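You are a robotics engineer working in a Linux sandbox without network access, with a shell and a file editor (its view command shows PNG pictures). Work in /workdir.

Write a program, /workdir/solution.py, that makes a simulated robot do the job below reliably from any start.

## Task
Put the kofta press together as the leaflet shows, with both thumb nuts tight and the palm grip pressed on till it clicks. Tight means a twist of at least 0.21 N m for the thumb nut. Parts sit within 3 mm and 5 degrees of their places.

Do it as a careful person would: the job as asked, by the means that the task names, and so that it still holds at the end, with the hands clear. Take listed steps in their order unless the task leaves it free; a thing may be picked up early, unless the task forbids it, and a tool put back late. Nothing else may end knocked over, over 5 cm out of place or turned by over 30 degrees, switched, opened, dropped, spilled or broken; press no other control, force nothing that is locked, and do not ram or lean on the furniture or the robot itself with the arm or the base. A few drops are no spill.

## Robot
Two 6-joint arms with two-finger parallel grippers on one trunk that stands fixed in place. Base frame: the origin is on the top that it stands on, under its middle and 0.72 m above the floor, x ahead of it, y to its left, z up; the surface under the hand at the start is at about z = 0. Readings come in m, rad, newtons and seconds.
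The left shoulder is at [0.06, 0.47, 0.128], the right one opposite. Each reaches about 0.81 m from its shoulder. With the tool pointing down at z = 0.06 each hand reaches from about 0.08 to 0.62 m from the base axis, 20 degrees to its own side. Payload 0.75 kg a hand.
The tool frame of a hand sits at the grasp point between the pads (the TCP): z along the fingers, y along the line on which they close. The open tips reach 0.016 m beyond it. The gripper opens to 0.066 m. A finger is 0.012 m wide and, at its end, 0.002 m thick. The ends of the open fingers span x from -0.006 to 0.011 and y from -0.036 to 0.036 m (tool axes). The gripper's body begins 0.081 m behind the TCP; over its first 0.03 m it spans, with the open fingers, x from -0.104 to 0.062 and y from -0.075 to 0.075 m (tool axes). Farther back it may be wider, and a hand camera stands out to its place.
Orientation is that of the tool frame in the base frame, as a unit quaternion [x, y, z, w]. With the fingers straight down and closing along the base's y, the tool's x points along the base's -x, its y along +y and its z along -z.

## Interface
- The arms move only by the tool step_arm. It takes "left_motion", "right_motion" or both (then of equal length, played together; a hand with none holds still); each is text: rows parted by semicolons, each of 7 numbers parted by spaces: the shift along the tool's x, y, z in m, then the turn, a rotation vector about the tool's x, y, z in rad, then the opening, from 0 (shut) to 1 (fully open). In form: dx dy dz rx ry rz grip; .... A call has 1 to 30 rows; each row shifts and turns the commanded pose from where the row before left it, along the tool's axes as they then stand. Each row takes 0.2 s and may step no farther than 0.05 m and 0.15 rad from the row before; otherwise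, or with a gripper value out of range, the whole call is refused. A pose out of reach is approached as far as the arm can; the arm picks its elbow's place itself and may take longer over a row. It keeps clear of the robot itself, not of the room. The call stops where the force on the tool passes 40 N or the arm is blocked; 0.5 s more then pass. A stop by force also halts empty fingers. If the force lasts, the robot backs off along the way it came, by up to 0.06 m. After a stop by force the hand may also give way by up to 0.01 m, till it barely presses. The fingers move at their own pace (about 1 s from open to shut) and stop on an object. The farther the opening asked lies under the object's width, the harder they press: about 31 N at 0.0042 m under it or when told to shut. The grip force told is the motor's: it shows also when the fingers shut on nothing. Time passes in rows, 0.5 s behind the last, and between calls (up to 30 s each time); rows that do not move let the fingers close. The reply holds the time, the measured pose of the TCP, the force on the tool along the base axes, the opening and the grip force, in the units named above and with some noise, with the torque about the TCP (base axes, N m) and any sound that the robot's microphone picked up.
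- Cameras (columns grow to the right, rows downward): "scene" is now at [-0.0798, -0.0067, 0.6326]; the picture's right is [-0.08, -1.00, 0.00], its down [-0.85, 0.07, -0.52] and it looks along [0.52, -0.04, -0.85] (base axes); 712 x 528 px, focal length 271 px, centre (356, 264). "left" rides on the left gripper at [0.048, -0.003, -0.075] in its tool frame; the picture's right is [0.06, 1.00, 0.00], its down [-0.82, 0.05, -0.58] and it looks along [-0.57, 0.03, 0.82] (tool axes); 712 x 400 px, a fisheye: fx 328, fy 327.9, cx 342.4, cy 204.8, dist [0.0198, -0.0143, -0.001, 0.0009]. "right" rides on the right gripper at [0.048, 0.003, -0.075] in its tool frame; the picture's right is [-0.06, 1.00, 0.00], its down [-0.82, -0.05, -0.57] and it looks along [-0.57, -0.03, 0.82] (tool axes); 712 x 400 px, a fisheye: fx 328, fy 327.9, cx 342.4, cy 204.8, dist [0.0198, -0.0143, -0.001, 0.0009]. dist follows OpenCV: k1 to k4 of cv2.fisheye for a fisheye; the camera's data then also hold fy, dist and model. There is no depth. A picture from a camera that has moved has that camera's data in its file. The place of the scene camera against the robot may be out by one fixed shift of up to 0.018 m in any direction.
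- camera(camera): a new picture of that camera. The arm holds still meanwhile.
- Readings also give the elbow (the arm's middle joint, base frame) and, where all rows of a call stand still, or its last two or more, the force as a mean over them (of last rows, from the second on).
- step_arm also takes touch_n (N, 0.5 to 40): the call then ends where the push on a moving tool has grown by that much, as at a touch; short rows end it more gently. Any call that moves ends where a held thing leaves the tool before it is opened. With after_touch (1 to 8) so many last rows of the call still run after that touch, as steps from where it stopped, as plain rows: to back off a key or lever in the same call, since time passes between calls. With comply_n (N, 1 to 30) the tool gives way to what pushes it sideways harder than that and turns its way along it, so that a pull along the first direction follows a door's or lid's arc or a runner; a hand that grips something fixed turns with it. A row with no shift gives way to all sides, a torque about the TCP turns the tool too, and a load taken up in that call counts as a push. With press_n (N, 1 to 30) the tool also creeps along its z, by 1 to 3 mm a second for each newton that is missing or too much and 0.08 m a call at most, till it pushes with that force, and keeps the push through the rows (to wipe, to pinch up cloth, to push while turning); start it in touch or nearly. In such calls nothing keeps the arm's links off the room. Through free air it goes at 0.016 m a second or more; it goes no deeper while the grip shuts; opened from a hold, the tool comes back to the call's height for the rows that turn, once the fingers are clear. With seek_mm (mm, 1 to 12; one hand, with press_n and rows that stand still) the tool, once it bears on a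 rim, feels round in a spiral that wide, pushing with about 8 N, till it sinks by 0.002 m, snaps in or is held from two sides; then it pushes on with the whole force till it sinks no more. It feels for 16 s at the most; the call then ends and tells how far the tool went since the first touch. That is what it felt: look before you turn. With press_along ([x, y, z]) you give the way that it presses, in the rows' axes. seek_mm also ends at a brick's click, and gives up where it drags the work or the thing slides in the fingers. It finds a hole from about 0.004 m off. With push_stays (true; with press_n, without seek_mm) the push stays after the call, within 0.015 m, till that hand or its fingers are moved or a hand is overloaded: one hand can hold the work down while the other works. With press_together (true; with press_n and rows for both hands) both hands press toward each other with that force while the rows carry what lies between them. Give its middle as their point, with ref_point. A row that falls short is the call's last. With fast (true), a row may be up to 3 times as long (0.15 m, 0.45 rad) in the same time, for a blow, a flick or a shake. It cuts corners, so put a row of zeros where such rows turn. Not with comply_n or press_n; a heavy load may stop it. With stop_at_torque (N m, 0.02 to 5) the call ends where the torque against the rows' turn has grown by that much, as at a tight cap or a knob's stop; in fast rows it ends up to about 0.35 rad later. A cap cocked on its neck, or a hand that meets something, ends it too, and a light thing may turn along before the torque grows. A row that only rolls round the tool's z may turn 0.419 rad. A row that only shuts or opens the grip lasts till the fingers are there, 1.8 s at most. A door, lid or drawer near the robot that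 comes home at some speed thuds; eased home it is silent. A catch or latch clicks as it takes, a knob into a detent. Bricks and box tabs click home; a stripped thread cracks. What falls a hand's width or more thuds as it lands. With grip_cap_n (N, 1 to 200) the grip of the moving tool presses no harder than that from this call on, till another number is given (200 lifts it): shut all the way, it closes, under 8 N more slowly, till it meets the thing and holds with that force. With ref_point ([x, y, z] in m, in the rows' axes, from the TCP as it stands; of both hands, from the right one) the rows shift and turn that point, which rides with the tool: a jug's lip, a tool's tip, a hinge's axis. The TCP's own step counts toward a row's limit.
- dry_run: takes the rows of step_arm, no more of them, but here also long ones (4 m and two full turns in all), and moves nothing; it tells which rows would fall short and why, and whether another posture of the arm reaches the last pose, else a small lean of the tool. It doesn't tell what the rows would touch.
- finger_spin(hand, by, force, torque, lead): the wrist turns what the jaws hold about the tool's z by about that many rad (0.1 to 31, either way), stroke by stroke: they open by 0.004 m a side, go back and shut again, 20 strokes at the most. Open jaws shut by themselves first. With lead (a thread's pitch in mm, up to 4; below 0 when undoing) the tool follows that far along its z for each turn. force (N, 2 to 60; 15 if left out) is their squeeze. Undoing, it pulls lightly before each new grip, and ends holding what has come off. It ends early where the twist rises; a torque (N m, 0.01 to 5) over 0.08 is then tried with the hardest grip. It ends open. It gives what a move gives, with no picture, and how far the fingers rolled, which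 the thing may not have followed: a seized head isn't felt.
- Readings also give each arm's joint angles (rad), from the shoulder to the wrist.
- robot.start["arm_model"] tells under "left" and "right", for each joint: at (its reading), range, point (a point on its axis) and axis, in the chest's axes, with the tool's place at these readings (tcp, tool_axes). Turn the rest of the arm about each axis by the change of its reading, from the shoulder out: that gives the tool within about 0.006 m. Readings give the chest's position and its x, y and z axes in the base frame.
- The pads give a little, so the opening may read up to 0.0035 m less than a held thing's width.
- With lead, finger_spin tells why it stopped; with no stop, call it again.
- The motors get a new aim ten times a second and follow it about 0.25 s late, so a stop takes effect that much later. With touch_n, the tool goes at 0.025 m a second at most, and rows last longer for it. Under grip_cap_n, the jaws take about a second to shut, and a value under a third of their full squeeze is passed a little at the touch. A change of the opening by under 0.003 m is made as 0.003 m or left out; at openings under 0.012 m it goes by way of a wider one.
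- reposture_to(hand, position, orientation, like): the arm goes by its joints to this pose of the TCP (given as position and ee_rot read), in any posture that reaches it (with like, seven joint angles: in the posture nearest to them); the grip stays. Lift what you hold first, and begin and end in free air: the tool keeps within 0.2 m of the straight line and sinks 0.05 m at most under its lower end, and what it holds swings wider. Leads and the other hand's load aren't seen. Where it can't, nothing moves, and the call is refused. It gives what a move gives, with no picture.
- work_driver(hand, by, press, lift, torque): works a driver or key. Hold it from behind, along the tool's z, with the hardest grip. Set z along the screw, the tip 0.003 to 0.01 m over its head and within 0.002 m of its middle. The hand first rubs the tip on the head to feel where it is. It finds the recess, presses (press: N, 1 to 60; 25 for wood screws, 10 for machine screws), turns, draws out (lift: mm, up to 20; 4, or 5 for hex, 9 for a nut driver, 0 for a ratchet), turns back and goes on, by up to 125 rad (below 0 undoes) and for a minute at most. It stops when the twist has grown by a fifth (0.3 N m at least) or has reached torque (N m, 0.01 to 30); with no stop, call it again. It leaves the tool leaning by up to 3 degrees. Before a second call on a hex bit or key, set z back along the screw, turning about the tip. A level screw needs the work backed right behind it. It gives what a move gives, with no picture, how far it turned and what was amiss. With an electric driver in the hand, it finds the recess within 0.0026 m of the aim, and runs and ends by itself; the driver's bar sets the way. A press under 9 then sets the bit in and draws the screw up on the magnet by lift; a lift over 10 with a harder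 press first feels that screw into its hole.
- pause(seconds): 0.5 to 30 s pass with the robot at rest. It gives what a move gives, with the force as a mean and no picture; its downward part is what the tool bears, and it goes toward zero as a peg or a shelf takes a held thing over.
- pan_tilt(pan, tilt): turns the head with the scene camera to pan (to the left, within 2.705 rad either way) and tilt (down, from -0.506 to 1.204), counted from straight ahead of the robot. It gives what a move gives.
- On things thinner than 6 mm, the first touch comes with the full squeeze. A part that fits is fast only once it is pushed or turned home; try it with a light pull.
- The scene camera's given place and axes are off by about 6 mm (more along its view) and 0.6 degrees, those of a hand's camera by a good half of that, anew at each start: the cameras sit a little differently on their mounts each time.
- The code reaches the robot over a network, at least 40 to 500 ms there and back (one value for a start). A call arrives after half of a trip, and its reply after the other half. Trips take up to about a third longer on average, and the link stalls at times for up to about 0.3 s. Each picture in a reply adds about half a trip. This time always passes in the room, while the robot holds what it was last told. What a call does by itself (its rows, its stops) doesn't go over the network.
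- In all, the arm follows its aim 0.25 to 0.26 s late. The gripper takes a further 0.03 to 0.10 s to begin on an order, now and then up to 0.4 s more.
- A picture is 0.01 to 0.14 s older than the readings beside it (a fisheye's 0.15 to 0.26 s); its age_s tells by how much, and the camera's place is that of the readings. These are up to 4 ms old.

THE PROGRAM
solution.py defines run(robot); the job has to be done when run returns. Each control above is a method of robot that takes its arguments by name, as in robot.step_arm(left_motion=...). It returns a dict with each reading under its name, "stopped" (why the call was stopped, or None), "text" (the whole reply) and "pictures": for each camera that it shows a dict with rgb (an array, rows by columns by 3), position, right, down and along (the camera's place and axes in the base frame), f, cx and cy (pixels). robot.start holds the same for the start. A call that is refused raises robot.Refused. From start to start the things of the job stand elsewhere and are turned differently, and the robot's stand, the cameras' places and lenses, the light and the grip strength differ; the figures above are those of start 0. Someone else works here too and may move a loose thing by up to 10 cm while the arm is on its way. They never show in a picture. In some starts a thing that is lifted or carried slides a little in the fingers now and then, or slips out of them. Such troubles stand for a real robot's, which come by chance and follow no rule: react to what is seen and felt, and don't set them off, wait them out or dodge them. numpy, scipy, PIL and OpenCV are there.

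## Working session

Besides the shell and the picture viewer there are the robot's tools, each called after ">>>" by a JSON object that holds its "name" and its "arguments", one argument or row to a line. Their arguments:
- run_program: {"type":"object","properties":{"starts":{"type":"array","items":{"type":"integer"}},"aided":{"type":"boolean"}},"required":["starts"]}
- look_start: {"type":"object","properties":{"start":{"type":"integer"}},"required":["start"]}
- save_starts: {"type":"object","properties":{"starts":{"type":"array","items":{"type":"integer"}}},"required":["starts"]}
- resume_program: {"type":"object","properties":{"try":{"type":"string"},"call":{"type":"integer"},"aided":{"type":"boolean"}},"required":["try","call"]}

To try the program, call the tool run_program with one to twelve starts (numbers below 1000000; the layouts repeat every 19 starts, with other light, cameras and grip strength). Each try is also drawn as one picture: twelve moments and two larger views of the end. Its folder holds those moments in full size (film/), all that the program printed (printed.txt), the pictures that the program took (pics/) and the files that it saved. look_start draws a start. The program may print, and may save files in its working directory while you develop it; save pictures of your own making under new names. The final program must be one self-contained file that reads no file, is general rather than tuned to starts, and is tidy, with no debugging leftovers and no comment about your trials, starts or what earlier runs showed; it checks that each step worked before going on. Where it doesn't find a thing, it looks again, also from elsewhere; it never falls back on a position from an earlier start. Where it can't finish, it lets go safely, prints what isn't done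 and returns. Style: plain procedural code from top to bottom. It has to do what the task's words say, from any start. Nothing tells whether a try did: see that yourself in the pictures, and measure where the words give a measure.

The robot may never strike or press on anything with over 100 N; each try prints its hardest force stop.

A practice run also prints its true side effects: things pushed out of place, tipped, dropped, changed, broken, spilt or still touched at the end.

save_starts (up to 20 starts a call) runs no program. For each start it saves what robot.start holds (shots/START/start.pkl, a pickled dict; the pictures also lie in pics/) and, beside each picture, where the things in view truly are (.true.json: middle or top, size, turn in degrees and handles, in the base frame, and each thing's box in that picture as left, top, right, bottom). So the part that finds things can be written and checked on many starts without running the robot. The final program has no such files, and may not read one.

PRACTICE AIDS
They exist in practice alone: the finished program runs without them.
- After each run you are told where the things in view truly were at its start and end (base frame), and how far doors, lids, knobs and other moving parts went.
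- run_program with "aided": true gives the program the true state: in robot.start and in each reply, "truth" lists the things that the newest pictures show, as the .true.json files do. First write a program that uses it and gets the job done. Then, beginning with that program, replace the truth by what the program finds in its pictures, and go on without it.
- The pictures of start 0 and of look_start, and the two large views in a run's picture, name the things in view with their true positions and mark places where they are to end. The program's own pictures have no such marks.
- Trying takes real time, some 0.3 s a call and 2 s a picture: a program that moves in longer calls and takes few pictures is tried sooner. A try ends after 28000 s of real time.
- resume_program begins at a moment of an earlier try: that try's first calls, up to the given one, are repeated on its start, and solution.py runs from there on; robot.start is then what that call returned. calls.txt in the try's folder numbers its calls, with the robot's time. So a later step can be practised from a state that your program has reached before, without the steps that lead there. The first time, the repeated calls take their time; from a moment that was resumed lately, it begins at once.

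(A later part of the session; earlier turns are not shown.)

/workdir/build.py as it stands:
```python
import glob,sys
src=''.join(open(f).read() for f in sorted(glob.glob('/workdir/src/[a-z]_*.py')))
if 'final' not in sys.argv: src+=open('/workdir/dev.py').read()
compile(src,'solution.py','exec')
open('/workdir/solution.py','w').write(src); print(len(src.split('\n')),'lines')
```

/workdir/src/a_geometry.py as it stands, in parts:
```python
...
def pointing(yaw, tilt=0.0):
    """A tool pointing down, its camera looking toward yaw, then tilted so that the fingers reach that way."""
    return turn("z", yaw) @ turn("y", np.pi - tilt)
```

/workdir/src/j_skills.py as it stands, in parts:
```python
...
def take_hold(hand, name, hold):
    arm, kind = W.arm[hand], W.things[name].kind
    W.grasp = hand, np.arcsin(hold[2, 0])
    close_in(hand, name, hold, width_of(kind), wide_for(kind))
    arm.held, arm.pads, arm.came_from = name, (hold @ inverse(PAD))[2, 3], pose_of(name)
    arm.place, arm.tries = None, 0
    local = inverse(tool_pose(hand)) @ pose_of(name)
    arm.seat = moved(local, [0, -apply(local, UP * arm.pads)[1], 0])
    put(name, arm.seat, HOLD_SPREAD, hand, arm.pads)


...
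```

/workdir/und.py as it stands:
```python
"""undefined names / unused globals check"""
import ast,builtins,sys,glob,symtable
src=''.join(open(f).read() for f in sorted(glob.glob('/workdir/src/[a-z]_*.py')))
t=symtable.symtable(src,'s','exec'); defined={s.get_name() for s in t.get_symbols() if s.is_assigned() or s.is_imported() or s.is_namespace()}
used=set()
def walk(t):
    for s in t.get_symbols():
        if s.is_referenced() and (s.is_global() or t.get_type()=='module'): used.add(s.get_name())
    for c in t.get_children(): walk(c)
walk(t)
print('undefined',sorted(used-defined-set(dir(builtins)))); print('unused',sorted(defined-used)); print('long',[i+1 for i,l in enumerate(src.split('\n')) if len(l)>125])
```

```bash
cd /workdir && cat src/h_plans.py src/m_job.py src/l_nuts.py
```

```text
# ---------------------------------------------------------------- choosing grasps

GRASPS = {  # the width of each part where it is taken, and the heights on it where the pads may lie
    "cup": (50, (14, 17)), "sleeve": (20, (42, 34)), "cradle": (63, (4, 7)), "nozzle": (59, (37, 40)),
    "barrel": (51, (68,)), "piston": (10, (93,)), "guide": (56, (12, 14)), "yoke": (36, (7, 8.5)),
    "nut": (30, (9.5, 12)), "grip": (38, (17, 20))}
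PLACES = {  # in the leaflet's order: how high each part comes to rest, and the heights where it meets an opening
    "cup": (16, (22,)), "sleeve": (16, (193,)), "cradle": (66, (193,)), "nozzle": (46, (74,)), "barrel": (78, (90,)),
    "piston": (78, (158,)), "guide": (151, (210,)), "yoke": (168, (210, 193)), "nut": (184, (193,)), "grip": (199, (210,))}
PARTS = [name for kind in PLACES for name in NAMES if name.split()[0] == kind]
BARS = ("cradle", "yoke")
TALL = ("barrel", "piston")  # held so high that the hand's camera has to look down to see the base
HOME, RIM = 2.2 * MM, 3.3 * MM  # how near to its place, or to an opening, a part is taken to rest on it
YAWS = np.arange(24) * 15 * DEG
TILTS = np.array([0, 10, 20, 30, 40, 50, 56, 62, -10, -20, -40, -50]) * DEG
HOVER, LIFT = 35 * MM, 45 * MM
PAD = shift(-3.5 * MM, 0, -10 * MM)  # from the middle of the pads to the TCP


def width_of(kind):
    return GRASPS[kind][0] * MM


def wide_for(kind):
    return min(FULL_OPENING, width_of(kind) + 16 * MM)


def strain(q):
    """How awkward a posture is."""
    return 1.5 * max(0, 1 - q[2]) + max(0, q[2] - 2.3) + 0.15 * abs(q[3]) + 0.06 * abs(q[5]) + max(0, 0.6 - q[4])


def cheapest(hand, options, opening, things, slack=0.0):
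    """Of options (cost, tool poses, result), the cost and result of the best that the arm can pass through freely."""
    ranked = []
    for cost, poses, result in options:
        qs = list(itertools.takewhile(lambda q: q is not None, (reachable(hand, T, slack) for T in poses)))
        if len(qs) == len(poses) and np.ptp(qs, axis=0).max() < 1.5:
            ranked.append((cost + max(map(strain, qs)), qs, result))
    balls, best = hand_balls(opening), (np.inf, None)
    least = np.where(np.r_[balls[:, 2] > 0, [False] * 7], 0.3 * MM, 4 * MM) - 0.02 * slack
    for cost, qs, result in sorted(ranked, key=lambda option: option[0]):
        if cost >= best[0]:
            break
        world = np.array([arm_balls(hand, q, balls) for q in qs])
        if (np.minimum(gaps(world, things), world[..., 2] - world[..., 3]) > least).all() and (
                fixed_gaps(world) > 0.01).all():
            free = gaps(world + [0, 0, 15 * MM, 0], things).min()
            best = min(best, (cost + max(0, 1 - free / (15 * MM)), result), key=lambda option: option[0])
    return best


def fits_hand(kind, hold):
    """Whether the open hand goes round a part with the tool at hold in the part's frame."""
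    return gaps(carried(hand_balls(wide_for(kind)), hold), [(np.eye(4), kind)]).min() > 0.5 * MM


def lowering(T, rise, drop=0.0):
    """The poses on the straight way down to drop above T, from rise above it."""
    return [moved(T, UP * up) for up in np.linspace(rise, drop, int((rise - drop) / 0.02) + 2)]


def rise_over(place, seated):
    """How far above its seat the tool begins to lower a part."""
    rise = place.entries[0] + 20 * MM
    return max(rise, ROD_TOP + 36 * MM - seated[2, 3]) if place.holder else rise


def goal_of(place):
    return pose_of(place.holder) @ place.pose if place.holder else place.pose


def places_on_base(name):
    """The place of a part in the press, in each way that it may be turned."""
    kind = name.split()[0]
    z, entries = PLACES[kind]
    taken = [thing.anchor[0, 3] for other, thing in W.things.items() if other != name and thing.kind == kind and thing.holder]
    return [SimpleNamespace(holder="base", pose=shift(x, 0, z * MM) @ turn("z", spin), cost=0.0,
                            entries=[(entry - z) * MM for entry in entries])
            for x in ((-ROD_X, ROD_X) if kind in TWINS else (0.0,)) if x not in taken
            for spin in ((0, np.pi) if kind in BARS else YAWS)]


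def is_seated(name, leeway=3 * MM):
    if name not in W.things or W.things[name].holder != "base":
        return False
    T = local_pose(name, W.x)
    return T[2, 3] < PLACES[W.things[name].kind][0] * MM + leeway and lean(T) < 4 * DEG


def is_guided(T, place):
    """Whether a part at T has entered the first opening on the way to a place, or is there."""
    way = (T - goal_of(place))[:3, 3]
    return np.hypot(*way[:2]) < 6 * MM and way[2] < max(place.entries[0] - RIM, HOME) and lean(inverse(T) @ goal_of(place)) < 0.2


def plan_place(hand, name, hold, places, slack=0.0):
    """The best way to set a part down with the tool at hold in its frame: (cost, (place, drop))."""
    kind, options = W.things[name].kind, []
    for place in places:
        seated = goal_of(place) @ hold
        if kind in TALL and place.holder and (seated @ nominal_mount(hand))[2, 2] > -0.52 + slack:
            continue
        for drop in (0.0, 0.02, 0.035, 0.048) if kind == "sleeve" and place.holder else (0.0, 0.007, 0.014)[:1 + 2 * (slack > 0.1)]:
            options.append((place.cost + 15 * drop, lowering(seated, rise_over(place, seated), drop), (place, drop)))
    return cheapest(hand, options, wide_for(kind), obstacles([name]), slack)


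def plan_pick(hand, name, holds):
    """The best of the holds to take a part with: (cost, hold)."""
    T, kind = pose_of(name), W.things[name].kind
    options = [(3 * max(0, abs((T @ hold)[2, 1]) - 0.05), [T @ hold @ shift(z=-HOVER), T @ hold @ shift(z=-HOVER / 2), T @ hold,
                                                           moved(T @ hold, UP * LIFT)], hold) for hold in holds]
    return cheapest(hand, options, wide_for(kind), obstacles([name]))


def plan_carry(name, places, hands=SIDE):
    """The best way for one hand to take a part to one of the places: (cost, hand, hold), or None."""
    kind, best = W.things[name].kind, None
    for hand, tilt, (rank, height) in itertools.product(hands, TILTS, enumerate(GRASPS[kind][1])):
        failures = sum(np.exp(-abs(tilt - tried) / 0.3) for other, tried in W.failed if other == hand)
        start = 0.5 * abs(tilt) + 0.4 * rank + 0.6 * failures
        holds = [shift(z=height * MM) @ pointing(yaw, tilt) @ PAD for yaw in YAWS]
        for alike in [holds[k::12] for k in range(12)] if kind in BARS else [holds]:
            if (best and start >= best[0]) or not fits_hand(kind, alike[0]):
                continue
            cost, hold = plan_pick(hand, name, alike)
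            if hold is not None and not (best and start + cost >= best[0]):
                cost += start + plan_place(hand, name, hold, places)[0]
                if cost < (best[0] if best else np.inf):
                    best = cost, hand, hold
    return best


def distance_from(hand, points):
    return np.linalg.norm((np.asarray(points) - shoulder(hand))[..., :2], axis=-1)


def on_table(T, cost=0.0):
    return SimpleNamespace(holder=None, pose=T, cost=cost, entries=[0.0])


def table_spots(name, hands, keep_off=()):
    """A few free spots on the table where one hand can stand a part and one take it again, each as a list of places."""
    kind, things, found = W.things[name].kind, obstacles([name]) + list(keep_off), []
    spots = np.array([(x, y, 0.02, width_of(kind) / 2) for x in np.arange(0.1, 0.56, 0.02) for y in np.arange(-0.44, 0.45, 0.02)])
    free = np.minimum(gaps(spots, things), fixed_gaps(spots) - 0.03)
    cost = 20 * (0.07 - free).clip(0) + np.where(free < 0.02, np.inf, 0)
    for hand, weight in zip(hands, (2, 4)):
        way = distance_from(hand, spots[:, :3])
        cost += weight * (np.abs(way - 0.4) - 0.08).clip(0) + np.where(way > 0.72, np.inf, 0)
    while len(found) < 5 and cost.min() < np.inf:
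        spot = spots[cost.argmin(), :2]
        poses = [shift(*spot) @ turn("z", yaw) for yaw in YAWS]
        balls = np.array([carried(part_balls(kind), T) for T in poses])
        clear = np.minimum(gaps(balls, things), fixed_gaps(balls)).min(1) > 12 * MM
        if clear.any():
            found.append([on_table(T, 0.5 * cost.min()) for T in itertools.compress(poses, clear)])
        cost[np.linalg.norm(spots[:, :2] - spot, axis=1) < (0.06 if clear.any() else 0.01)] = np.inf
    return found


def plan_relay(name, places, keep_off=()):
    """The best first leg for a part, to a spot on the table from where it gets to the places: (hand, hold, spot)."""
    thing, error, best = W.things[name], W.x[W.slot[name]], (np.inf, None)
    for first, second in sorted(itertools.product(SIDE, SIDE), key=lambda hands: distance_from(
            hands[0], pose_of(name)[:3, 3]) + distance_from(hands[1], goal_of(places[0])[:3, 3])):
        for spot in table_spots(name, (first, second), keep_off):
            leg = plan_carry(name, spot, [first]) if best[0] > 2 else None
            if leg and leg[0] < best[0]:
                there = plan_place(first, name, leg[2], spot)[1][0].pose
                W.things[name] = SimpleNamespace(kind=thing.kind, anchor=moved(there, -error[:3], -error[3:]), holder=None)
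                onward = plan_carry(name, places, [second])
                W.things[name] = thing
                cost = leg[0] + (onward[0] if onward else 5 + 10 * distance_from(second, there[:3, 3]))
                best = min(best, (cost, (first, leg[2], spot)), key=lambda option: option[0])
    if best[1] is None:
        raise Trouble(f"no hand can take the {name}")
    return best[1]




# ---------------------------------------------------------------- the job

def calibrate(hand):
    """Learns the errors of an arm by looking at the base and the things round it from several sides."""
    seen = 0
    for yaw, tilt in ((0, 10), (45, 10), (-45, 10), (0, 35)):
        view = visit([hand], pose_of("base")[:3, 3] + UP * 0.05, (0.34, 0.4, 0.46),
                     [(yaw, tilt + more) for more in (0, 10, 20)], W.things)
        if view:
            fit_fingers(view)
            if (fit_thing(view, "base", 0.55) or 0) >= 0.55:
                fit_near_things(view)
                seen += 1
    if seen < 2:
        raise Trouble(f"the {hand} hand doesn't see the base")


def survey():
    """Finds all things with the head, calibrates the arms on them, and checks each part from close by."""
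    start_estimate()
    note(W.robot.pan_tilt(pan=0.0, tilt=1.0))
    view = scene_view()
    W.table = table_top(view)
    find_leaflet(view)
    clearest = find(view, "base")
    if clearest < 0.55:
        raise Trouble("the base can't be found")
    review(view, NAMES[1:])
    W.unknown_height = 0.085 if "piston" in W.things else 0.135
    for hand in SIDE:
        calibrate(hand)
    if (fit_thing(scene_view(), "base") or 0) < clearest - 0.2:
        raise Trouble("the base was moved")
    for name in sorted(PARTS, key=lambda name: centre_of(name)[1] if name in W.things else 1.0):
        locate(name)
    W.unknown_height = 0.0


def push_on(name, place):
    """Takes hold of a part that has stuck on its way into its place, and pushes it on."""
    plan = plan_carry(name, [place])
    if not plan:
        raise Trouble(f"no hand can push the {name} on")
    take_hold(plan[1], name, plan[2])
    look(plan[1])
    set_down(plan[1], [place])


def carry(name, places):
    """Takes a part to one of the places, or to the table if no one grasp serves for taking and fitting it."""
    plan, kind = plan_carry(name, places), W.things[name].kind
    if not plan and kind in ("sleeve", "barrel") and lean(pose_of(name)) > 1:  # both ends are alike
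        put(name, pose_of(name) @ shift(*2 * middle_of(kind)) @ turn("y", np.pi), spread_of(2, 0.3, 0.1, 2))
        plan = plan_carry(name, places)
    hand, hold, places = (*plan[1:], places) if plan else plan_relay(name, places)
    pick(hand, name, hold)
    set_down(hand, places)


def assemble(name):
    """Brings a part to its place, and sees that it sits there."""
    for attempt in range(5):
        bring_base()
        if not is_seated(name):
            locate(name)
        if is_seated(name, (3 + 0.5 * attempt) * MM):
            seat = shift(W.things[name].anchor[0, 3], 0, PLACES[W.things[name].kind][0] * MM)
            return put(name, seat, spread_of(1, 1, 0.5, 0.5), "base")
        T, places = pose_of(name), places_on_base(name)
        entered = [place for place in places if is_guided(T, place)]
        if entered:
            push_on(name, min(entered, key=lambda place: np.linalg.norm(rotation_between(goal_of(place), T))))
        else:
            carry(name, places)
    raise Trouble(f"the {name} isn't in its place")


def click_grip():
    """Presses on the top of the palm grip with shut fingers, till it clicks."""
    def touch(hand, yaw, tilt):
        top = apply(pose_of("grip"), UP * 27 * MM)
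        return shift(*top) @ pointing(outward(hand, top) + yaw, tilt) @ shift(-4 * MM, 0, -16 * MM)

    assemble("grip")
    if W.clicked:
        return
    ways = [cheapest(hand, [(2 * tilt, lowering(touch(hand, yaw, tilt), HOVER), (hand, yaw, tilt))
                            for yaw in YAWS for tilt in TILTS[:4]], 0, obstacles(["grip"])) for hand in SIDE]
    way = min(ways, key=lambda way: way[0])[1]
    if way is None:
        raise Trouble("no hand can press on the palm grip")
    hand = way[0]
    park(other_hand(hand))
    W.arm[hand].grip = FULL_OPENING
    travel(hand, moved(touch(*way), UP * HOVER))
    look(hand, "grip")
    set_grip(hand, 0)
    for up in (20, 10, 6):
        steer(hand, moved(touch(*way), UP * up * MM))
    push_down(hand, moved(touch(*way), -UP * 10 * MM), 80 * MM, till_click=True)
    relax(hand)
    rise(hand, HOVER)
    if not W.clicked:
        raise Trouble("the palm grip hasn't clicked")


def succeeds(step, *arguments, tries=6):
    """Tries a step several times, getting clear in between and avoiding the grasps that have failed."""
    for _ in range(tries):
        W.grasp = None
        try:
            step(*arguments)
            return True
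        except (Trouble, W.robot.Refused) as trouble:
            print(f"Trouble: {trouble}")
            if step is not recover:
                W.failed += [W.grasp] if W.grasp else []
                succeeds(recover, tries=6)
    return False


def run(robot):
    begin(robot)
    steps = [("finding the parts", survey)] + [(f"fitting the {name}", assemble, name) for name in PARTS[:-1]]
    steps += [("tightening the nuts", fasten), ("pressing on the palm grip", click_grip)]
    while steps and succeeds(*steps[0][1:]):
        del steps[0]
        W.failed, W.clicked = [], False
    for hand in SIDE:
        succeeds(park, hand, tries=2)
    print("Not done: " + ", ".join(step[0] for step in steps) if steps else "The press is assembled.")


# ---------------------------------------------------------------- the thumb nuts

PITCH = 1.25 * MM
STROKE = 2.7  # how far the wrist rolls to either side
NEAR_YOKE = 177.8 * MM  # the first nut waits here, for alone it would rock the yoke
TIGHT, LEAST_TIGHT = 0.39, 0.33  # twists as read, with the wrist's friction in them


def note_nut(name, height):
    put(name, shift(W.things[name].anchor[0, 3], 0, height), spread_of(0.4, 0.8, 0.3, 0), "base")


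def height_of(name):
    return local_pose(name, W.x)[2, 3]


def take_nut(name, squeeze):
    """Takes a nut on its rod from straight above, with the wrist rolled back. Returns the hand and its hold."""
    note_nut(name, height_of(name))
    spot = pose_of(name)[:3, 3] + UP * 18.5 * MM
    hand = min(SIDE, key=lambda hand: distance_from(hand, spot))
    hold = inverse(pose_of(name)) @ shift(*spot) @ pointing(outward(hand, spot)) @ turn("z", -STROKE)
    close_in(hand, name, hold, width_of("nut"), 42 * MM, squeeze)
    return hand, hold


def run_down(name, lowest):
    """Spins a nut down its rod, stroke by stroke, till it is snug or at the height lowest."""
    hand, hold = take_nut(name, 14)
    for _ in range(16):
        wanted = np.clip((height_of(name) - lowest) / PITCH * 2 * np.pi, 0, 2 * STROKE)
        start = joints(hand, W.arm[hand].read)[5]
        stopped = roll(hand, wanted, stop_at_torque=0.13)
        turned = abs(joints(hand, W.arm[hand].read)[5] - start)
        note_nut(name, height_of(name) - turned / (2 * np.pi) * PITCH)
        set_grip(hand, 42 * MM)
        if wanted < 2 * STROKE and not stopped or stopped and height_of(name) < NEAR_YOKE + 1 * MM:
            return rise(hand, HOVER)
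        roll(hand, -turned)
        look(hand, name)
        for _ in range(3):
            if np.abs(steer(hand, pose_of(name) @ hold)[:3]).max() < 1 * MM:
                break
        set_grip(hand, 0, 14)
    raise Trouble(f"the {name} doesn't run down")


def tighten(name):
    """Twists a nut till it is tight, or the fingers slip on it. Returns the twist, and how far the wrist rolled."""
    hand = take_nut(name, 200)[0]
    arm, before, most, turned, most_at = W.arm[hand], 0.0, 0.0, 0.0, 0.0
    while turned < 2 * STROKE - 0.2 and most < TIGHT and (most < LEAST_TIGHT or turned < most_at + 1.2):
        step = np.clip((TIGHT + 0.05 - max(before, arm.twist)) / 2.7, 0.025, 0.12)
        before = arm.twist if turned else 0.0
        send(hand, [arm.aim @ turn("z", step)], rest=3)
        turned += step
        if (before + arm.twist) / 2 > most:
            most, most_at = (before + arm.twist) / 2, turned
    relax(hand)
    set_grip(hand, 42 * MM)
    rise(hand, HOVER)
    return most, most_at


def fasten():
    """Runs both nuts down, then tightens them in turn till neither gives any more."""
    bring_base()
    for name, lowest in (("nut", NEAR_YOKE), ("nut 2", 173 * MM)):
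        if height_of(name) > NEAR_YOKE + 0.5 * MM:
            run_down(name, lowest)
    firm = 0
    for name in ("nut 2", "nut") * 4:
        twist, turned = tighten(name)
        firm = firm + 1 if twist > LEAST_TIGHT else 0
        if firm >= 3 and turned < 0.8:
            return
    raise Trouble("the nuts don't get tight")
```

```bash
cd /workdir && cat src/a_geometry.py src/b_shapes.py src/e_motion.py
```

```text
"""Assembles the kofta press.

The program keeps one Gaussian estimate of the arms' errors, the cameras' mounts and the places of all
things, and sharpens it by fitting the things' edges in each picture. Every part is then picked, measured
in the hand, and set down along a path that was checked against that estimate.
"""
import itertools
import re
from types import SimpleNamespace

import cv2
import numpy as np
from scipy.spatial.transform import Rotation

MM = 0.001
DEG = np.pi / 180
UP = np.array([0.0, 0.0, 1.0])
SIDE = {"left": 1, "right": -1}
W = SimpleNamespace()  # all that is known about the robot and the table


class Trouble(Exception):
    """A step did not work out."""


# ---------------------------------------------------------------- poses (4 x 4 matrices)

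def shift(x=0.0, y=0.0, z=0.0):
    T = np.eye(4)
    T[:3, 3] = x, y, z
    return T


def twist(v):
    """The pose with the shift v[:3] and the rotation vector v[3:]."""
    T = shift(*v[:3])
    T[:3, :3] = cv2.Rodrigues(np.array(v[3:], float))[0]
    return T


def turn(axis, angle):
    i, j = {"x": (1, 2), "y": (2, 0), "z": (0, 1)}[axis]
    T = np.eye(4)
    T[i, i] = T[j, j] = np.cos(angle)
    T[j, i] = np.sin(angle)
    T[i, j] = -T[j, i]
    return T


def inverse(T):
    return np.linalg.inv(T)


def apply(T, points):
    return np.asarray(points, float) @ T[:3, :3].T + T[:3, 3]


def unit(v):
    return v / (np.linalg.norm(v, axis=-1, keepdims=True) + 1e-12)


def rotation_between(A, B):
    """The rotation vector, in the base frame, that turns pose A into pose B."""
    return Rotation.from_matrix(B[:3, :3] @ A[:3, :3].T).as_rotvec()


def moved(T, by, rotation=(0.0, 0.0, 0.0)):
    """T shifted, and turned about its own origin, along the axes of the base frame."""
    out = twist([0, 0, 0, *rotation]) @ T
    out[:3, 3] = T[:3, 3] + by
    return out


def blend(A, B, share):
    return moved(A, (B[:3, 3] - A[:3, 3]) * share, rotation_between(A, B) * share)


def heading(T):
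    return np.arctan2(T[1, 0], T[0, 0])


def lean(T):
    return np.arccos(np.clip(T[2, 2], -1, 1))


def wrap(angle):
    return (angle + np.pi) % (2 * np.pi) - np.pi


def pointing(yaw, tilt=0.0):
    """A tool pointing down, its camera looking toward yaw, then tilted so that the fingers reach that way."""
    return turn("z", yaw) @ turn("y", np.pi - tilt)


# ---------------------------------------------------------------- the things (sizes in mm)

ROD_X, ROD_TOP = 62 * MM, 193 * MM
ANY, RED = (0, 0, 0), (-0.8, 0.8, 0)  # how the colour changes across a piece's outline, going out


def lathe(profile, x=0.0, soft=(), sides=1.0):
    """A turned piece: (radius, height) corners, up the outside and down the inside.

    The corners numbered in soft show in a picture only where they are part of the outline. sides tells how much the
    straight outlines count there; those of polished steel are faint.
    """
    profile = np.array(profile, float) * MM
    low, high = profile[:, 1].min(), profile[:, 1].max()
    return SimpleNamespace(profile=profile, centre=np.array([x * MM, 0, (low + high) / 2]), edge=ANY,
                           half=np.array([profile[:, 0].max()] * 2 + [(high - low) / 2]), soft=soft, sides=sides)


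def tube(outer, inner, low, high, **more):
    return lathe([(outer, low), (outer, high), (inner, high), (inner, low)], **more)


def block(length, width, low, high, x=0.0, edge=ANY, ends=True):
    return SimpleNamespace(profile=None, centre=np.array([x, 0, (low + high) / 2]) * MM, edge=edge, ends=ends,
                           half=np.array([length, width, high - low]) * MM / 2, sides=1.0)


def bar(ring, bore):
    """The cradle and the yoke: a ring with two arms that end in eyes for the rods."""
    def eye(outer, inner, x):
        return lathe([(outer, 0), (outer, 8), (inner + 1.15, 8), (inner, 6.85), (inner, 0)], x, soft=(1, 2))

    reach = np.sqrt(ring ** 2 - 10.4 ** 2)
    return [eye(ring, bore, 0)] + [piece for s in (-1, 1) for piece in (
        eye(13, 4.6, s * ROD_X / MM), block(54.2 - reach, 20.8, 0, 8, x=s * (54.2 + reach) / 2, ends=False))]


SHAPES = {
    "base": [block(179.2, 109.2, 3.4, 15.4, edge=RED), lathe([(31, 16), (31, 22), (28, 22), (26, 16)], soft=(0, 3))] + [
        piece for s in (-1, 1) for piece in (
            tube(3.95, 0, 16, 175, x=s * ROD_X / MM, soft=(0, 1), sides=0.15),
            tube(3.85, 0, 175, 193, x=s * ROD_X / MM, soft=(0, 1), sides=2))],
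    "cup": [lathe([(23, 0), (25, 1.7), (25, 20), (22.15, 20), (22.15, 3), (0, 3), (0, 0)], soft=(0, 1, 4))],
    "sleeve": [lathe([(9.9, 0), (9.9, 50), (5.7, 50), (4.6, 48.9), (4.6, 0)], soft=(1, 3))],
    "cradle": bar(31.5, 23.7),
    "nozzle": [lathe([(11.1, 0), (24.2, 25.6), (24.2, 28.1), (29.6, 28.1), (29.6, 44.1), (28.1, 44.1), (25.8, 38.7),
                      (25.8, 32), (18.5, 32), (6, 0)], soft=(1, 2, 6, 7, 9))],
    "barrel": [tube(25.5, 23.7, 0, 80, sides=0.4)],
    "piston": [lathe([(21.2, 0), (22.7, 2.3), (22.7, 15.4), (0, 15.4), (0, 0)], soft=(0, 1)),
               tube(5, 0, 15.4, 120, soft=(0,), sides=0.3),
               lathe([(3.5, 120), (3.5, 128.8), (2.2, 132), (0, 132), (0, 120)], soft=(0, 1))],
    "guide": [lathe([(20.7, 0), (23, 2), (23, 7), (28, 7), (28, 17), (5.3, 17), (5.3, 0)], soft=(0, 1, 2, 3))],
    "yoke": bar(18, 5.45),
    "nut": [tube(15.15, 4, 4, 14)],
    "grip": [lathe([(9.7, 0), (17.6, 8.8), (19, 18.5), (15.5, 26), (0, 27), (0, 0)], soft=(0, 1, 2, 3))],
    "board": [block(239, 89.6, 0, 11.6), tube(33, 24.4, 12, 44, x=-70.8)],
    "rest": [block(9.6, 155.6, 0, 15.8, x=s * 43) for s in (-1, 1)] + [block(76, 39.6, 0, 5.7, ends=False)],
    "leaflet": [block(2, 420, 0, 282)],
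}


def piece_edges(piece, eye, gap):
    """Points on the edges of a piece as seen from eye: tangents, outward ways, is outline, colour change, worth."""
    eye = eye - piece.centre * [1, 0, 0]
    lines = []

    def straight(a, b, out, outline):
        count = max(1, int(np.linalg.norm(b - a) / gap))
        points = a + (b - a) * ((np.arange(count) + 0.5) / count)[:, None]
        lines.append((points, unit(b - a), out, outline, piece.sides))

    if piece.profile is None:
        axes, centre = np.eye(3), piece.centre * UP
        for along in range(3 if piece.ends else 1):
            i, j = (along + 1) % 3, (along + 2) % 3
            for a, b in itertools.product((-1, 1), repeat=2):
                middle = centre + piece.half * (a * axes[i] + b * axes[j])
                outline = a * (eye - middle)[i] * b * (eye - middle)[j] < 0
                straight(middle - piece.half * axes[along], middle + piece.half * axes[along],
                         a * axes[i] + b * axes[j], outline)
    else:
        corners = piece.profile
        sides = np.roll(corners, -1, 0) - corners
        normals = unit(sides[:, ::-1] * [1, -1])
        for k, (r, z) in enumerate(corners):
            if r > 0:
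                angle = np.linspace(0, 2 * np.pi, max(10, int(2 * np.pi * r / gap)), endpoint=False)
                radial = np.stack([np.cos(angle), np.sin(angle), 0 * angle], 1)
                points = r * radial + z * UP
                a, b = (n[0] * radial + n[1] * UP for n in (normals[k - 1], normals[k]))
                outline = (a * (eye - points)).sum(1) * (b * (eye - points)).sum(1) < 0
                shows = outline | (k not in piece.soft)
                lines.append((points[shows], np.cross(UP, radial[shows]), (a + b)[shows], outline[shows], 1.0))
            if sides[k, 1] > 0:
                cosine = (r + sides[k, 0] * (eye[2] - z) / sides[k, 1]) / (np.hypot(*eye[:2]) + 1e-9)
                for s in (-1, 1) if abs(cosine) < 1 else ():
                    angle = np.arctan2(eye[1], eye[0]) + s * np.arccos(cosine)
                    radial = np.array([np.cos(angle), np.sin(angle), 0])
                    start = r * radial + z * UP
                    straight(start, start + sides[k, 0] * radial + sides[k, 1] * UP, radial, True)
    points = np.vstack([line[0] for line in lines]) + piece.centre * [1, 0, 0]
    tangents, outward = (np.vstack([np.broadcast_to(line[i], line[0].shape) for line in lines]) for i in (1, 2))
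    outline, worth = (np.concatenate([np.broadcast_to(line[i], len(line[0])) for line in lines]) for i in (3, 4))
    return points, tangents, outward, outline, np.outer(outline, piece.edge), worth * np.where(outline, 1, 0.4)


def piece_hides(piece, eye, points):
    """Which of the points a piece hides from the eye."""
    ray = eye - points
    first = 0.6 * MM / np.linalg.norm(ray, axis=1)
    with np.errstate(divide="ignore", invalid="ignore"):
        if piece.profile is None:
            a, b = ((piece.centre + s * (piece.half - 0.1 * MM) - points) / ray for s in (-1, 1))
            return np.maximum(np.minimum(a, b).max(1), first) < np.minimum(np.maximum(a, b).min(1), 1)
        p = points - piece.centre * [1, 0, 0]
        hidden = np.zeros(len(points), bool)
        for (r0, z0), (r1, z1) in zip(piece.profile, np.roll(piece.profile, -1, 0)):
            if z0 == z1:
                t = (z0 - p[:, 2]) / ray[:, 2]
                r = np.hypot(*(p[:, :2] + t[:, None] * ray[:, :2]).T)
                hidden |= (t > first) & (t < 1) & (r > min(r0, r1)) & (r < max(r0, r1) - 0.1 * MM)
            elif r0 + r1 > 0:
                slope = (r1 - r0) / (z1 - z0)
                r, dr = r0 - np.sign(z1 - z0) * 0.1 * MM + slope * (p[:, 2] - z0), slope * ray[:, 2]
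                a = (ray[:, :2] ** 2).sum(1) - dr ** 2
                b = (ray[:, :2] * p[:, :2]).sum(1) - r * dr
                root = np.sqrt(b * b - a * ((p[:, :2] ** 2).sum(1) - r ** 2))
                for t in ((-b - root) / a, (-b + root) / a):
                    z = p[:, 2] + t * ray[:, 2]
                    hidden |= (t > first) & (t < 1) & (z > min(z0, z1)) & (z < max(z0, z1))
    return hidden


def piece_distance(piece, points):
    """How far the points lie from the solid block or cylinder round a piece (below 0: inside)."""
    d = np.abs(points - piece.centre)
    if piece.profile is None:
        d -= piece.half
    else:
        d = np.stack([np.hypot(d[..., 0], d[..., 1]), d[..., 2]], -1) - piece.half[1:]
    return np.linalg.norm(np.maximum(d, 0), axis=-1) + np.minimum(d.max(-1), 0)


# ---------------------------------------------------------------- moving

FRICTION = np.array([2.5, 10.5, 5, 2, 2.5, 2.5]) / 1000  # how far each joint trails its aim, in rad


def start_estimate():
    W.x, W.P, W.slot, W.things = np.zeros(0), np.zeros((0, 0)), {}, {}
    W.unknown_height = ROD_TOP  # how high the things that haven't been made out yet may stand
    new_unknown("scene", np.r_[[12 * MM] * 3, [0.7 * DEG] * 3])
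    for hand in SIDE:
        new_unknown(hand, ARM_SPREAD)
        new_unknown(hand + " wobble", WOBBLE_SPREAD)
        new_unknown(hand + " mount", MOUNT_SPREAD)


def begin(robot):
    W.robot, W.clicked, W.failed = robot, False, []
    W.arm = {hand: SimpleNamespace(read=None, bias=np.zeros(3), trim=np.zeros(6), grip=FULL_OPENING, held=None)
             for hand in SIDE}
    start_estimate()
    note(robot.start)
    for hand, arm in W.arm.items():
        arm.aim, arm.goal = arm.read, joints(hand, arm.read)


def note(reply):
    """Takes in the readings of a reply. An arm's wobble is forgotten bit by bit as it moves."""
    for hand, arm in W.arm.items():
        read = shift(*(reply[hand + "_position"] - arm.bias))
        read[:3, :3] = Rotation.from_quat(reply[hand + "_ee_rot"]).as_matrix()
        if arm.read is not None:
            way = np.linalg.norm(read[:3, 3] - arm.read[:3, 3]) + 0.15 * np.linalg.norm(rotation_between(arm.read, read))
            keep, i = np.exp(-way / 0.25), W.slot[hand + " wobble"]
            W.x[i] *= keep
            W.P[i] *= keep
            W.P[:, i] *= keep
            loosen(hand + " wobble", WOBBLE_SPREAD * np.sqrt(1 - keep ** 2))
        arm.read, arm.opening = read, reply[hand + "_grip_width"]
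        arm.force, arm.squeeze = np.array(reply[hand + "_force"]), reply[hand + "_grasp_force"]
        arm.twist = reply[hand + "_torque"][2]
    W.clicked |= bool(re.search("heard:.*(snap|click)", reply["text"]))
    return reply


def send(hand, aims, pace=0.035, swing=0.13, rest=1, **options):
    """Leads the aim of a hand through the given poses, then lets it rest. Returns why it was stopped, or None."""
    arm, poses = W.arm[hand], []
    for start, aim in zip([arm.aim] + aims, aims):
        spin = rotation_between(start, aim)
        way = max(np.linalg.norm(aim[:3, 3] - start[:3, 3]) / pace, np.linalg.norm(spin) / swing)
        count = max(1, int(np.ceil(way)))
        poses += [blend(start, aim, (k + 1) / count) for k in range(count)]
    poses += (poses[-1:] or [arm.aim]) * rest
    for first in range(0, len(poses), 30):
        rows = []
        for pose in poses[first:first + 30]:
            step = inverse(arm.aim) @ pose
            row = [*step[:3, 3], *rotation_between(np.eye(4), step), min(1.0, arm.grip / FULL_OPENING)]
            rows.append(" ".join(f"{value:.6f}" for value in row))
            arm.aim = pose
        reply = note(W.robot.step_arm(**{hand + "_motion": "; ".join(rows)}, **options))
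        if reply["stopped"]:
            arm.aim, arm.goal = arm.read, joints(hand, arm.read)
            return reply["stopped"]
    return None


def set_grip(hand, opening, squeeze=200):
    W.arm[hand].grip = opening
    send(hand, [], rest=2, grip_cap_n=squeeze)


def roll(hand, angle, swing=0.35, **options):
    """Rolls the tool about its own axis, clockwise as the wrist sees it."""
    return send(hand, [W.arm[hand].aim @ turn("z", angle * k / 3) for k in (1, 2, 3)], swing=swing, **options)


def miss_of(hand, goal):
    """The shift and turn that the tool lacks to be at goal."""
    T = tool_pose(hand)
    return np.r_[goal[:3, 3] - T[:3, 3], rotation_between(T, goal)]


def steer(hand, goal, pace=0.01, learn=0.45, **options):
    """Moves the tool straight to a true pose and returns the miss.

    Each joint is aimed past its goal by its friction, and by a trim that is learnt from the misses in free air.
    """
    arm = W.arm[hand]
    start, end = arm.goal if not learn else joints(hand, arm.read), joints(hand, as_read(hand, goal))
    lead = arm.trim + FRICTION * np.clip((end - start) / 0.002, -1, 1)
    first = blend(links(hand, start + lead)[2], links(hand, end + lead)[2], 0.1)
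    is_long = np.linalg.norm(first[:3, 3] - links(hand, end + lead)[2][:3, 3]) > pace
    stopped = send(hand, [first] * int(is_long) + [links(hand, end + lead)[2]], pace, **options)
    if stopped:
        raise Trouble(f"the {hand} arm was stopped: {stopped}")
    arm.goal = end
    arm.trim = (arm.trim + learn * (end - joints(hand, arm.read)).clip(-0.012, 0.012)).clip(-0.03, 0.03)
    return miss_of(hand, goal)


def relax(hand):
    """Aims the arm at where it is, so that it presses on nothing."""
    arm = W.arm[hand]
    arm.goal = joints(hand, arm.read)
    send(hand, [links(hand, arm.goal + arm.trim)[2]], rest=0)
```

```bash
cd /workdir && sed -i 's/W.grasp = hand, np.arcsin(hold\[2, 0\])/W.grasp = hand, -np.arcsin(hold[2, 0])/' src/j_skills.py && python - <<'E'
import numpy as np
exec(open('src/a_geometry.py').read())
for t in (0.3,-0.5):
    h=pointing(1.0,t); print(t, -np.arcsin(h[2,0]))
E
python build.py && python und.py | tail -30; cat dev.py
```

```text
0.3 0.3
-0.5 -0.4999999999999999
2111 lines
undefined []
unused ['run']
long [1250, 1267, 1277, 1285, 1319, 1417, 1443]


# ================================================================ dev harness (not part of the solution)
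import pickle, time, traceback, os
KIND={'press base':'base','drip cup':'cup','leg sleeve':'sleeve','ring cradle':'cradle','brass nozzle':'nozzle','steel barrel':'barrel','piston':'piston','barrel guide':'guide','yoke bar':'yoke','thumb nut':'nut','palm grip':'grip','wooden rest':'rest','drying board':'board','leaflet':'leaflet'}
D=SimpleNamespace(lines=[],n=0,calls=0,truth=None,depth=0,t0=time.time(),view=None,fits=[],shots=[],cpu=time.process_time())
np.set_printoptions(precision=1,suppress=True,linewidth=200)
def log(*a):
    flush_view()
    D.lines.append(f"{D.calls:4d} "+' '*D.depth+' '.join(str(x) for x in a))
def m6(v): return np.r_[np.asarray(v[:3])/MM,np.asarray(v[3:])/DEG]
def flush_view():
    if D.view is None: return
    v,D.view=D.view,None
    D.lines.append(f"{D.calls:4d} "+' '*D.depth+f"pic {D.n} {v.camera} "+' '.join(D.fits))
    im=v.image.clip(0,255).astype(np.uint8)[:,:,::-1].copy()
    for n in v.tried:
        if n not in W.things: continue
        T=pose_of(n); e=thing_edges(v,W.things[n].kind,T,solids([n]))
        if len(e[0])==0: continue
        px,nr,_=project_edges(v,inverse(eye_pose(v,W.x))@T,e); off,w=match_edges(v,px,nr,e[4],1.2)
        for p,o,ww in zip(px,off,w): cv2.circle(im,tuple(int(round(c*16)) for c in p),10,(255,255,0) if ww>0.5 and abs(o)<1.2 else (255,0,255),-1,cv2.LINE_AA,4)
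    cv2.putText(im,str(D.n),(5,15),0,0.5,(0,255,255)); cv2.imwrite(f'o{D.n:03d}.jpg',im)
class Spy:
    def __init__(s,r): s.r=r; s.start=r.start; s.Refused=r.Refused; D.truth=r.start.get('truth')
    def __getattr__(s,k):
        def f(**a):
            flush_view()
            r=getattr(s.r,k)(**a); D.calls+=1
            if k=='camera':
                D.n+=1; D.truth=r.get('truth')
                D.shots.append(dict(n=D.n,camera=a['camera'],pic={q:(cv2.imencode('.png',z)[1] if q=='rgb' else z) for q,z in r['pictures'][a['camera']].items()},truth=D.truth,state=state()))
            else:
                extra=[l for l in r['text'].split('\n') if not l.startswith(('clock','left_','right_','chest','head','left joints','right joints'))]
                if extra or r['stopped']: log('>>',k,extra)
            return r
        return f
def state():
    import copy
    return copy.deepcopy({k:(v.astype(np.float64) if k=='P' else v) for k,v in vars(W).items() if k not in('robot','reply')})
def vs_truth(n):
    if not D.truth: return ''
    k=W.things[n].kind; T=pose_of(n)
    ts=[t for t in D.truth if KIND.get(t['name'])==k]
    if not ts: return ''
    c=apply(T,[0,0,HALF[k]*MM]); t=min(ts,key=lambda t:np.linalg.norm(c-t['centre']))
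    return ' e%s t%.0f/%s'%(str(np.rint((c-t['centre'])/MM).astype(int)).replace('  ',' '),lean(T)/DEG,t['tilt'])
HALF=dict(base=96.5,cup=10,sleeve=25,cradle=4,nozzle=22,barrel=40,piston=66,guide=8.5,yoke=4,nut=7,grip=13.5,rest=8,board=22,leaflet=132)
def wrap_fn(name,before=None,after=None):
    if name not in globals(): return
    f=globals()[name]
    def g(*a,**k):
        if before: log(before(*a,**k)); D.depth+=1
        try: r=f(*a,**k)
        except Trouble as e:
            if before: log('TROUBLE',e)
            raise
        finally:
            if before: D.depth-=1
        if after:
            t=after(r,*a,**k)
            if t: log(t)
        return r
    globals()[name]=g
def _pic(r,*a,**k): D.view=r; r.tried=[]; D.fits=[]
def _fit(r,v,n,*a,**k):
    if r is not None and D.view is v:
        v.tried.append(n); D.fits.append(f"{n}:{r:.2f}"+vs_truth(n)+(' L'+str(m6(W.x[W.slot[n]])) if W.things[n].holder else '')+';')
def ang(T): return f"tilt {np.degrees(np.arccos(np.clip(-T[2,2],-1,1))):.0f}"
def _best(r,v,n,gs,*a,**k):
    D.inside=False
    if D.view is v and gs:
        if n in W.things and (r or n!='base'): _fit(r,v,n)
        elif n not in W.things: D.fits.append(n+':none;')
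_bf=best_fit
def best_fit(*a,**k):
    D.inside=True
    return _bf(*a,**k)
D.inside=False
wrap_fn('picture',after=_pic); wrap_fn('fit_thing',after=lambda *a,**k:None if D.inside else _fit(*a,**k)); wrap_fn('best_fit',after=_best)
wrap_fn('tighten',after=lambda r,n:f"tight {n} {r}")
wrap_fn('roll',after=lambda r,h,a,**k:f"roll {a:.2f} twist {W.arm[h].twist} {bool(r)}")
wrap_fn('send',after=lambda r,h,a,*x,**k:f"twist {W.arm[h].twist} F {W.arm[h].force} {W.arm[h].opening/MM:.1f}" if k.get('rest')==3 else '')
wrap_fn('plan_tow',after=lambda r:f"TOW {r[0]} {len(r[1])} {r[2]} {r[4]}")
wrap_fn('steer',after=lambda r,h,g,*a,**k:f"steer z={g[2,3]/MM:.1f} miss {m6(r)} trim {np.rint(W.arm[h].trim/MM).astype(int)} F {np.rint(W.arm[h].force).astype(int)}")
wrap_fn('set_grip',after=lambda r,h,o,*a,**k:f"grip {o/MM:.0f} -> {W.arm[h].opening/MM:.1f} {W.arm[h].squeeze}N")
wrap_fn('travel',after=lambda r,h,g,*a,**k:f"travel {h} {g[:3,3]/MM} {ang(g)} miss {m6(miss_of(h,g))[:3]}")
wrap_fn('pick',before=lambda h,n,hold,*a:f"PICK {n} {h} {ang(hold)} q={joints(h,pose_of(n)@hold)} cpu {time.process_time()-D.cpu:.0f} real {time.time()-D.t0:.0f}")
for _n in ('set_down','survey','calibrate','drag','tighten','run_down','push_on','click_grip','give_up','recover','assemble','put_aside','locate','review_table','sweep_for','locate_base','lower','let_go','hand_over'):
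    wrap_fn(_n,before=(lambda n:lambda *a,**k:n.upper()+' '+' '.join(x for x in a if isinstance(x,str)))(_n))
_run=run
def run(robot):
    try: _run(Spy(robot))
    except Exception: log(traceback.format_exc()); print(traceback.format_exc()[-90:])
    finally:
        log('END cpu',time.process_time()-D.cpu,'real',time.time()-D.t0)
        print('cpu',round(time.process_time()-D.cpu)); open('log.txt','w').write('\n'.join(D.lines)+'\n'); pickle.dump(D.shots,open('shots.pkl','wb'))
```

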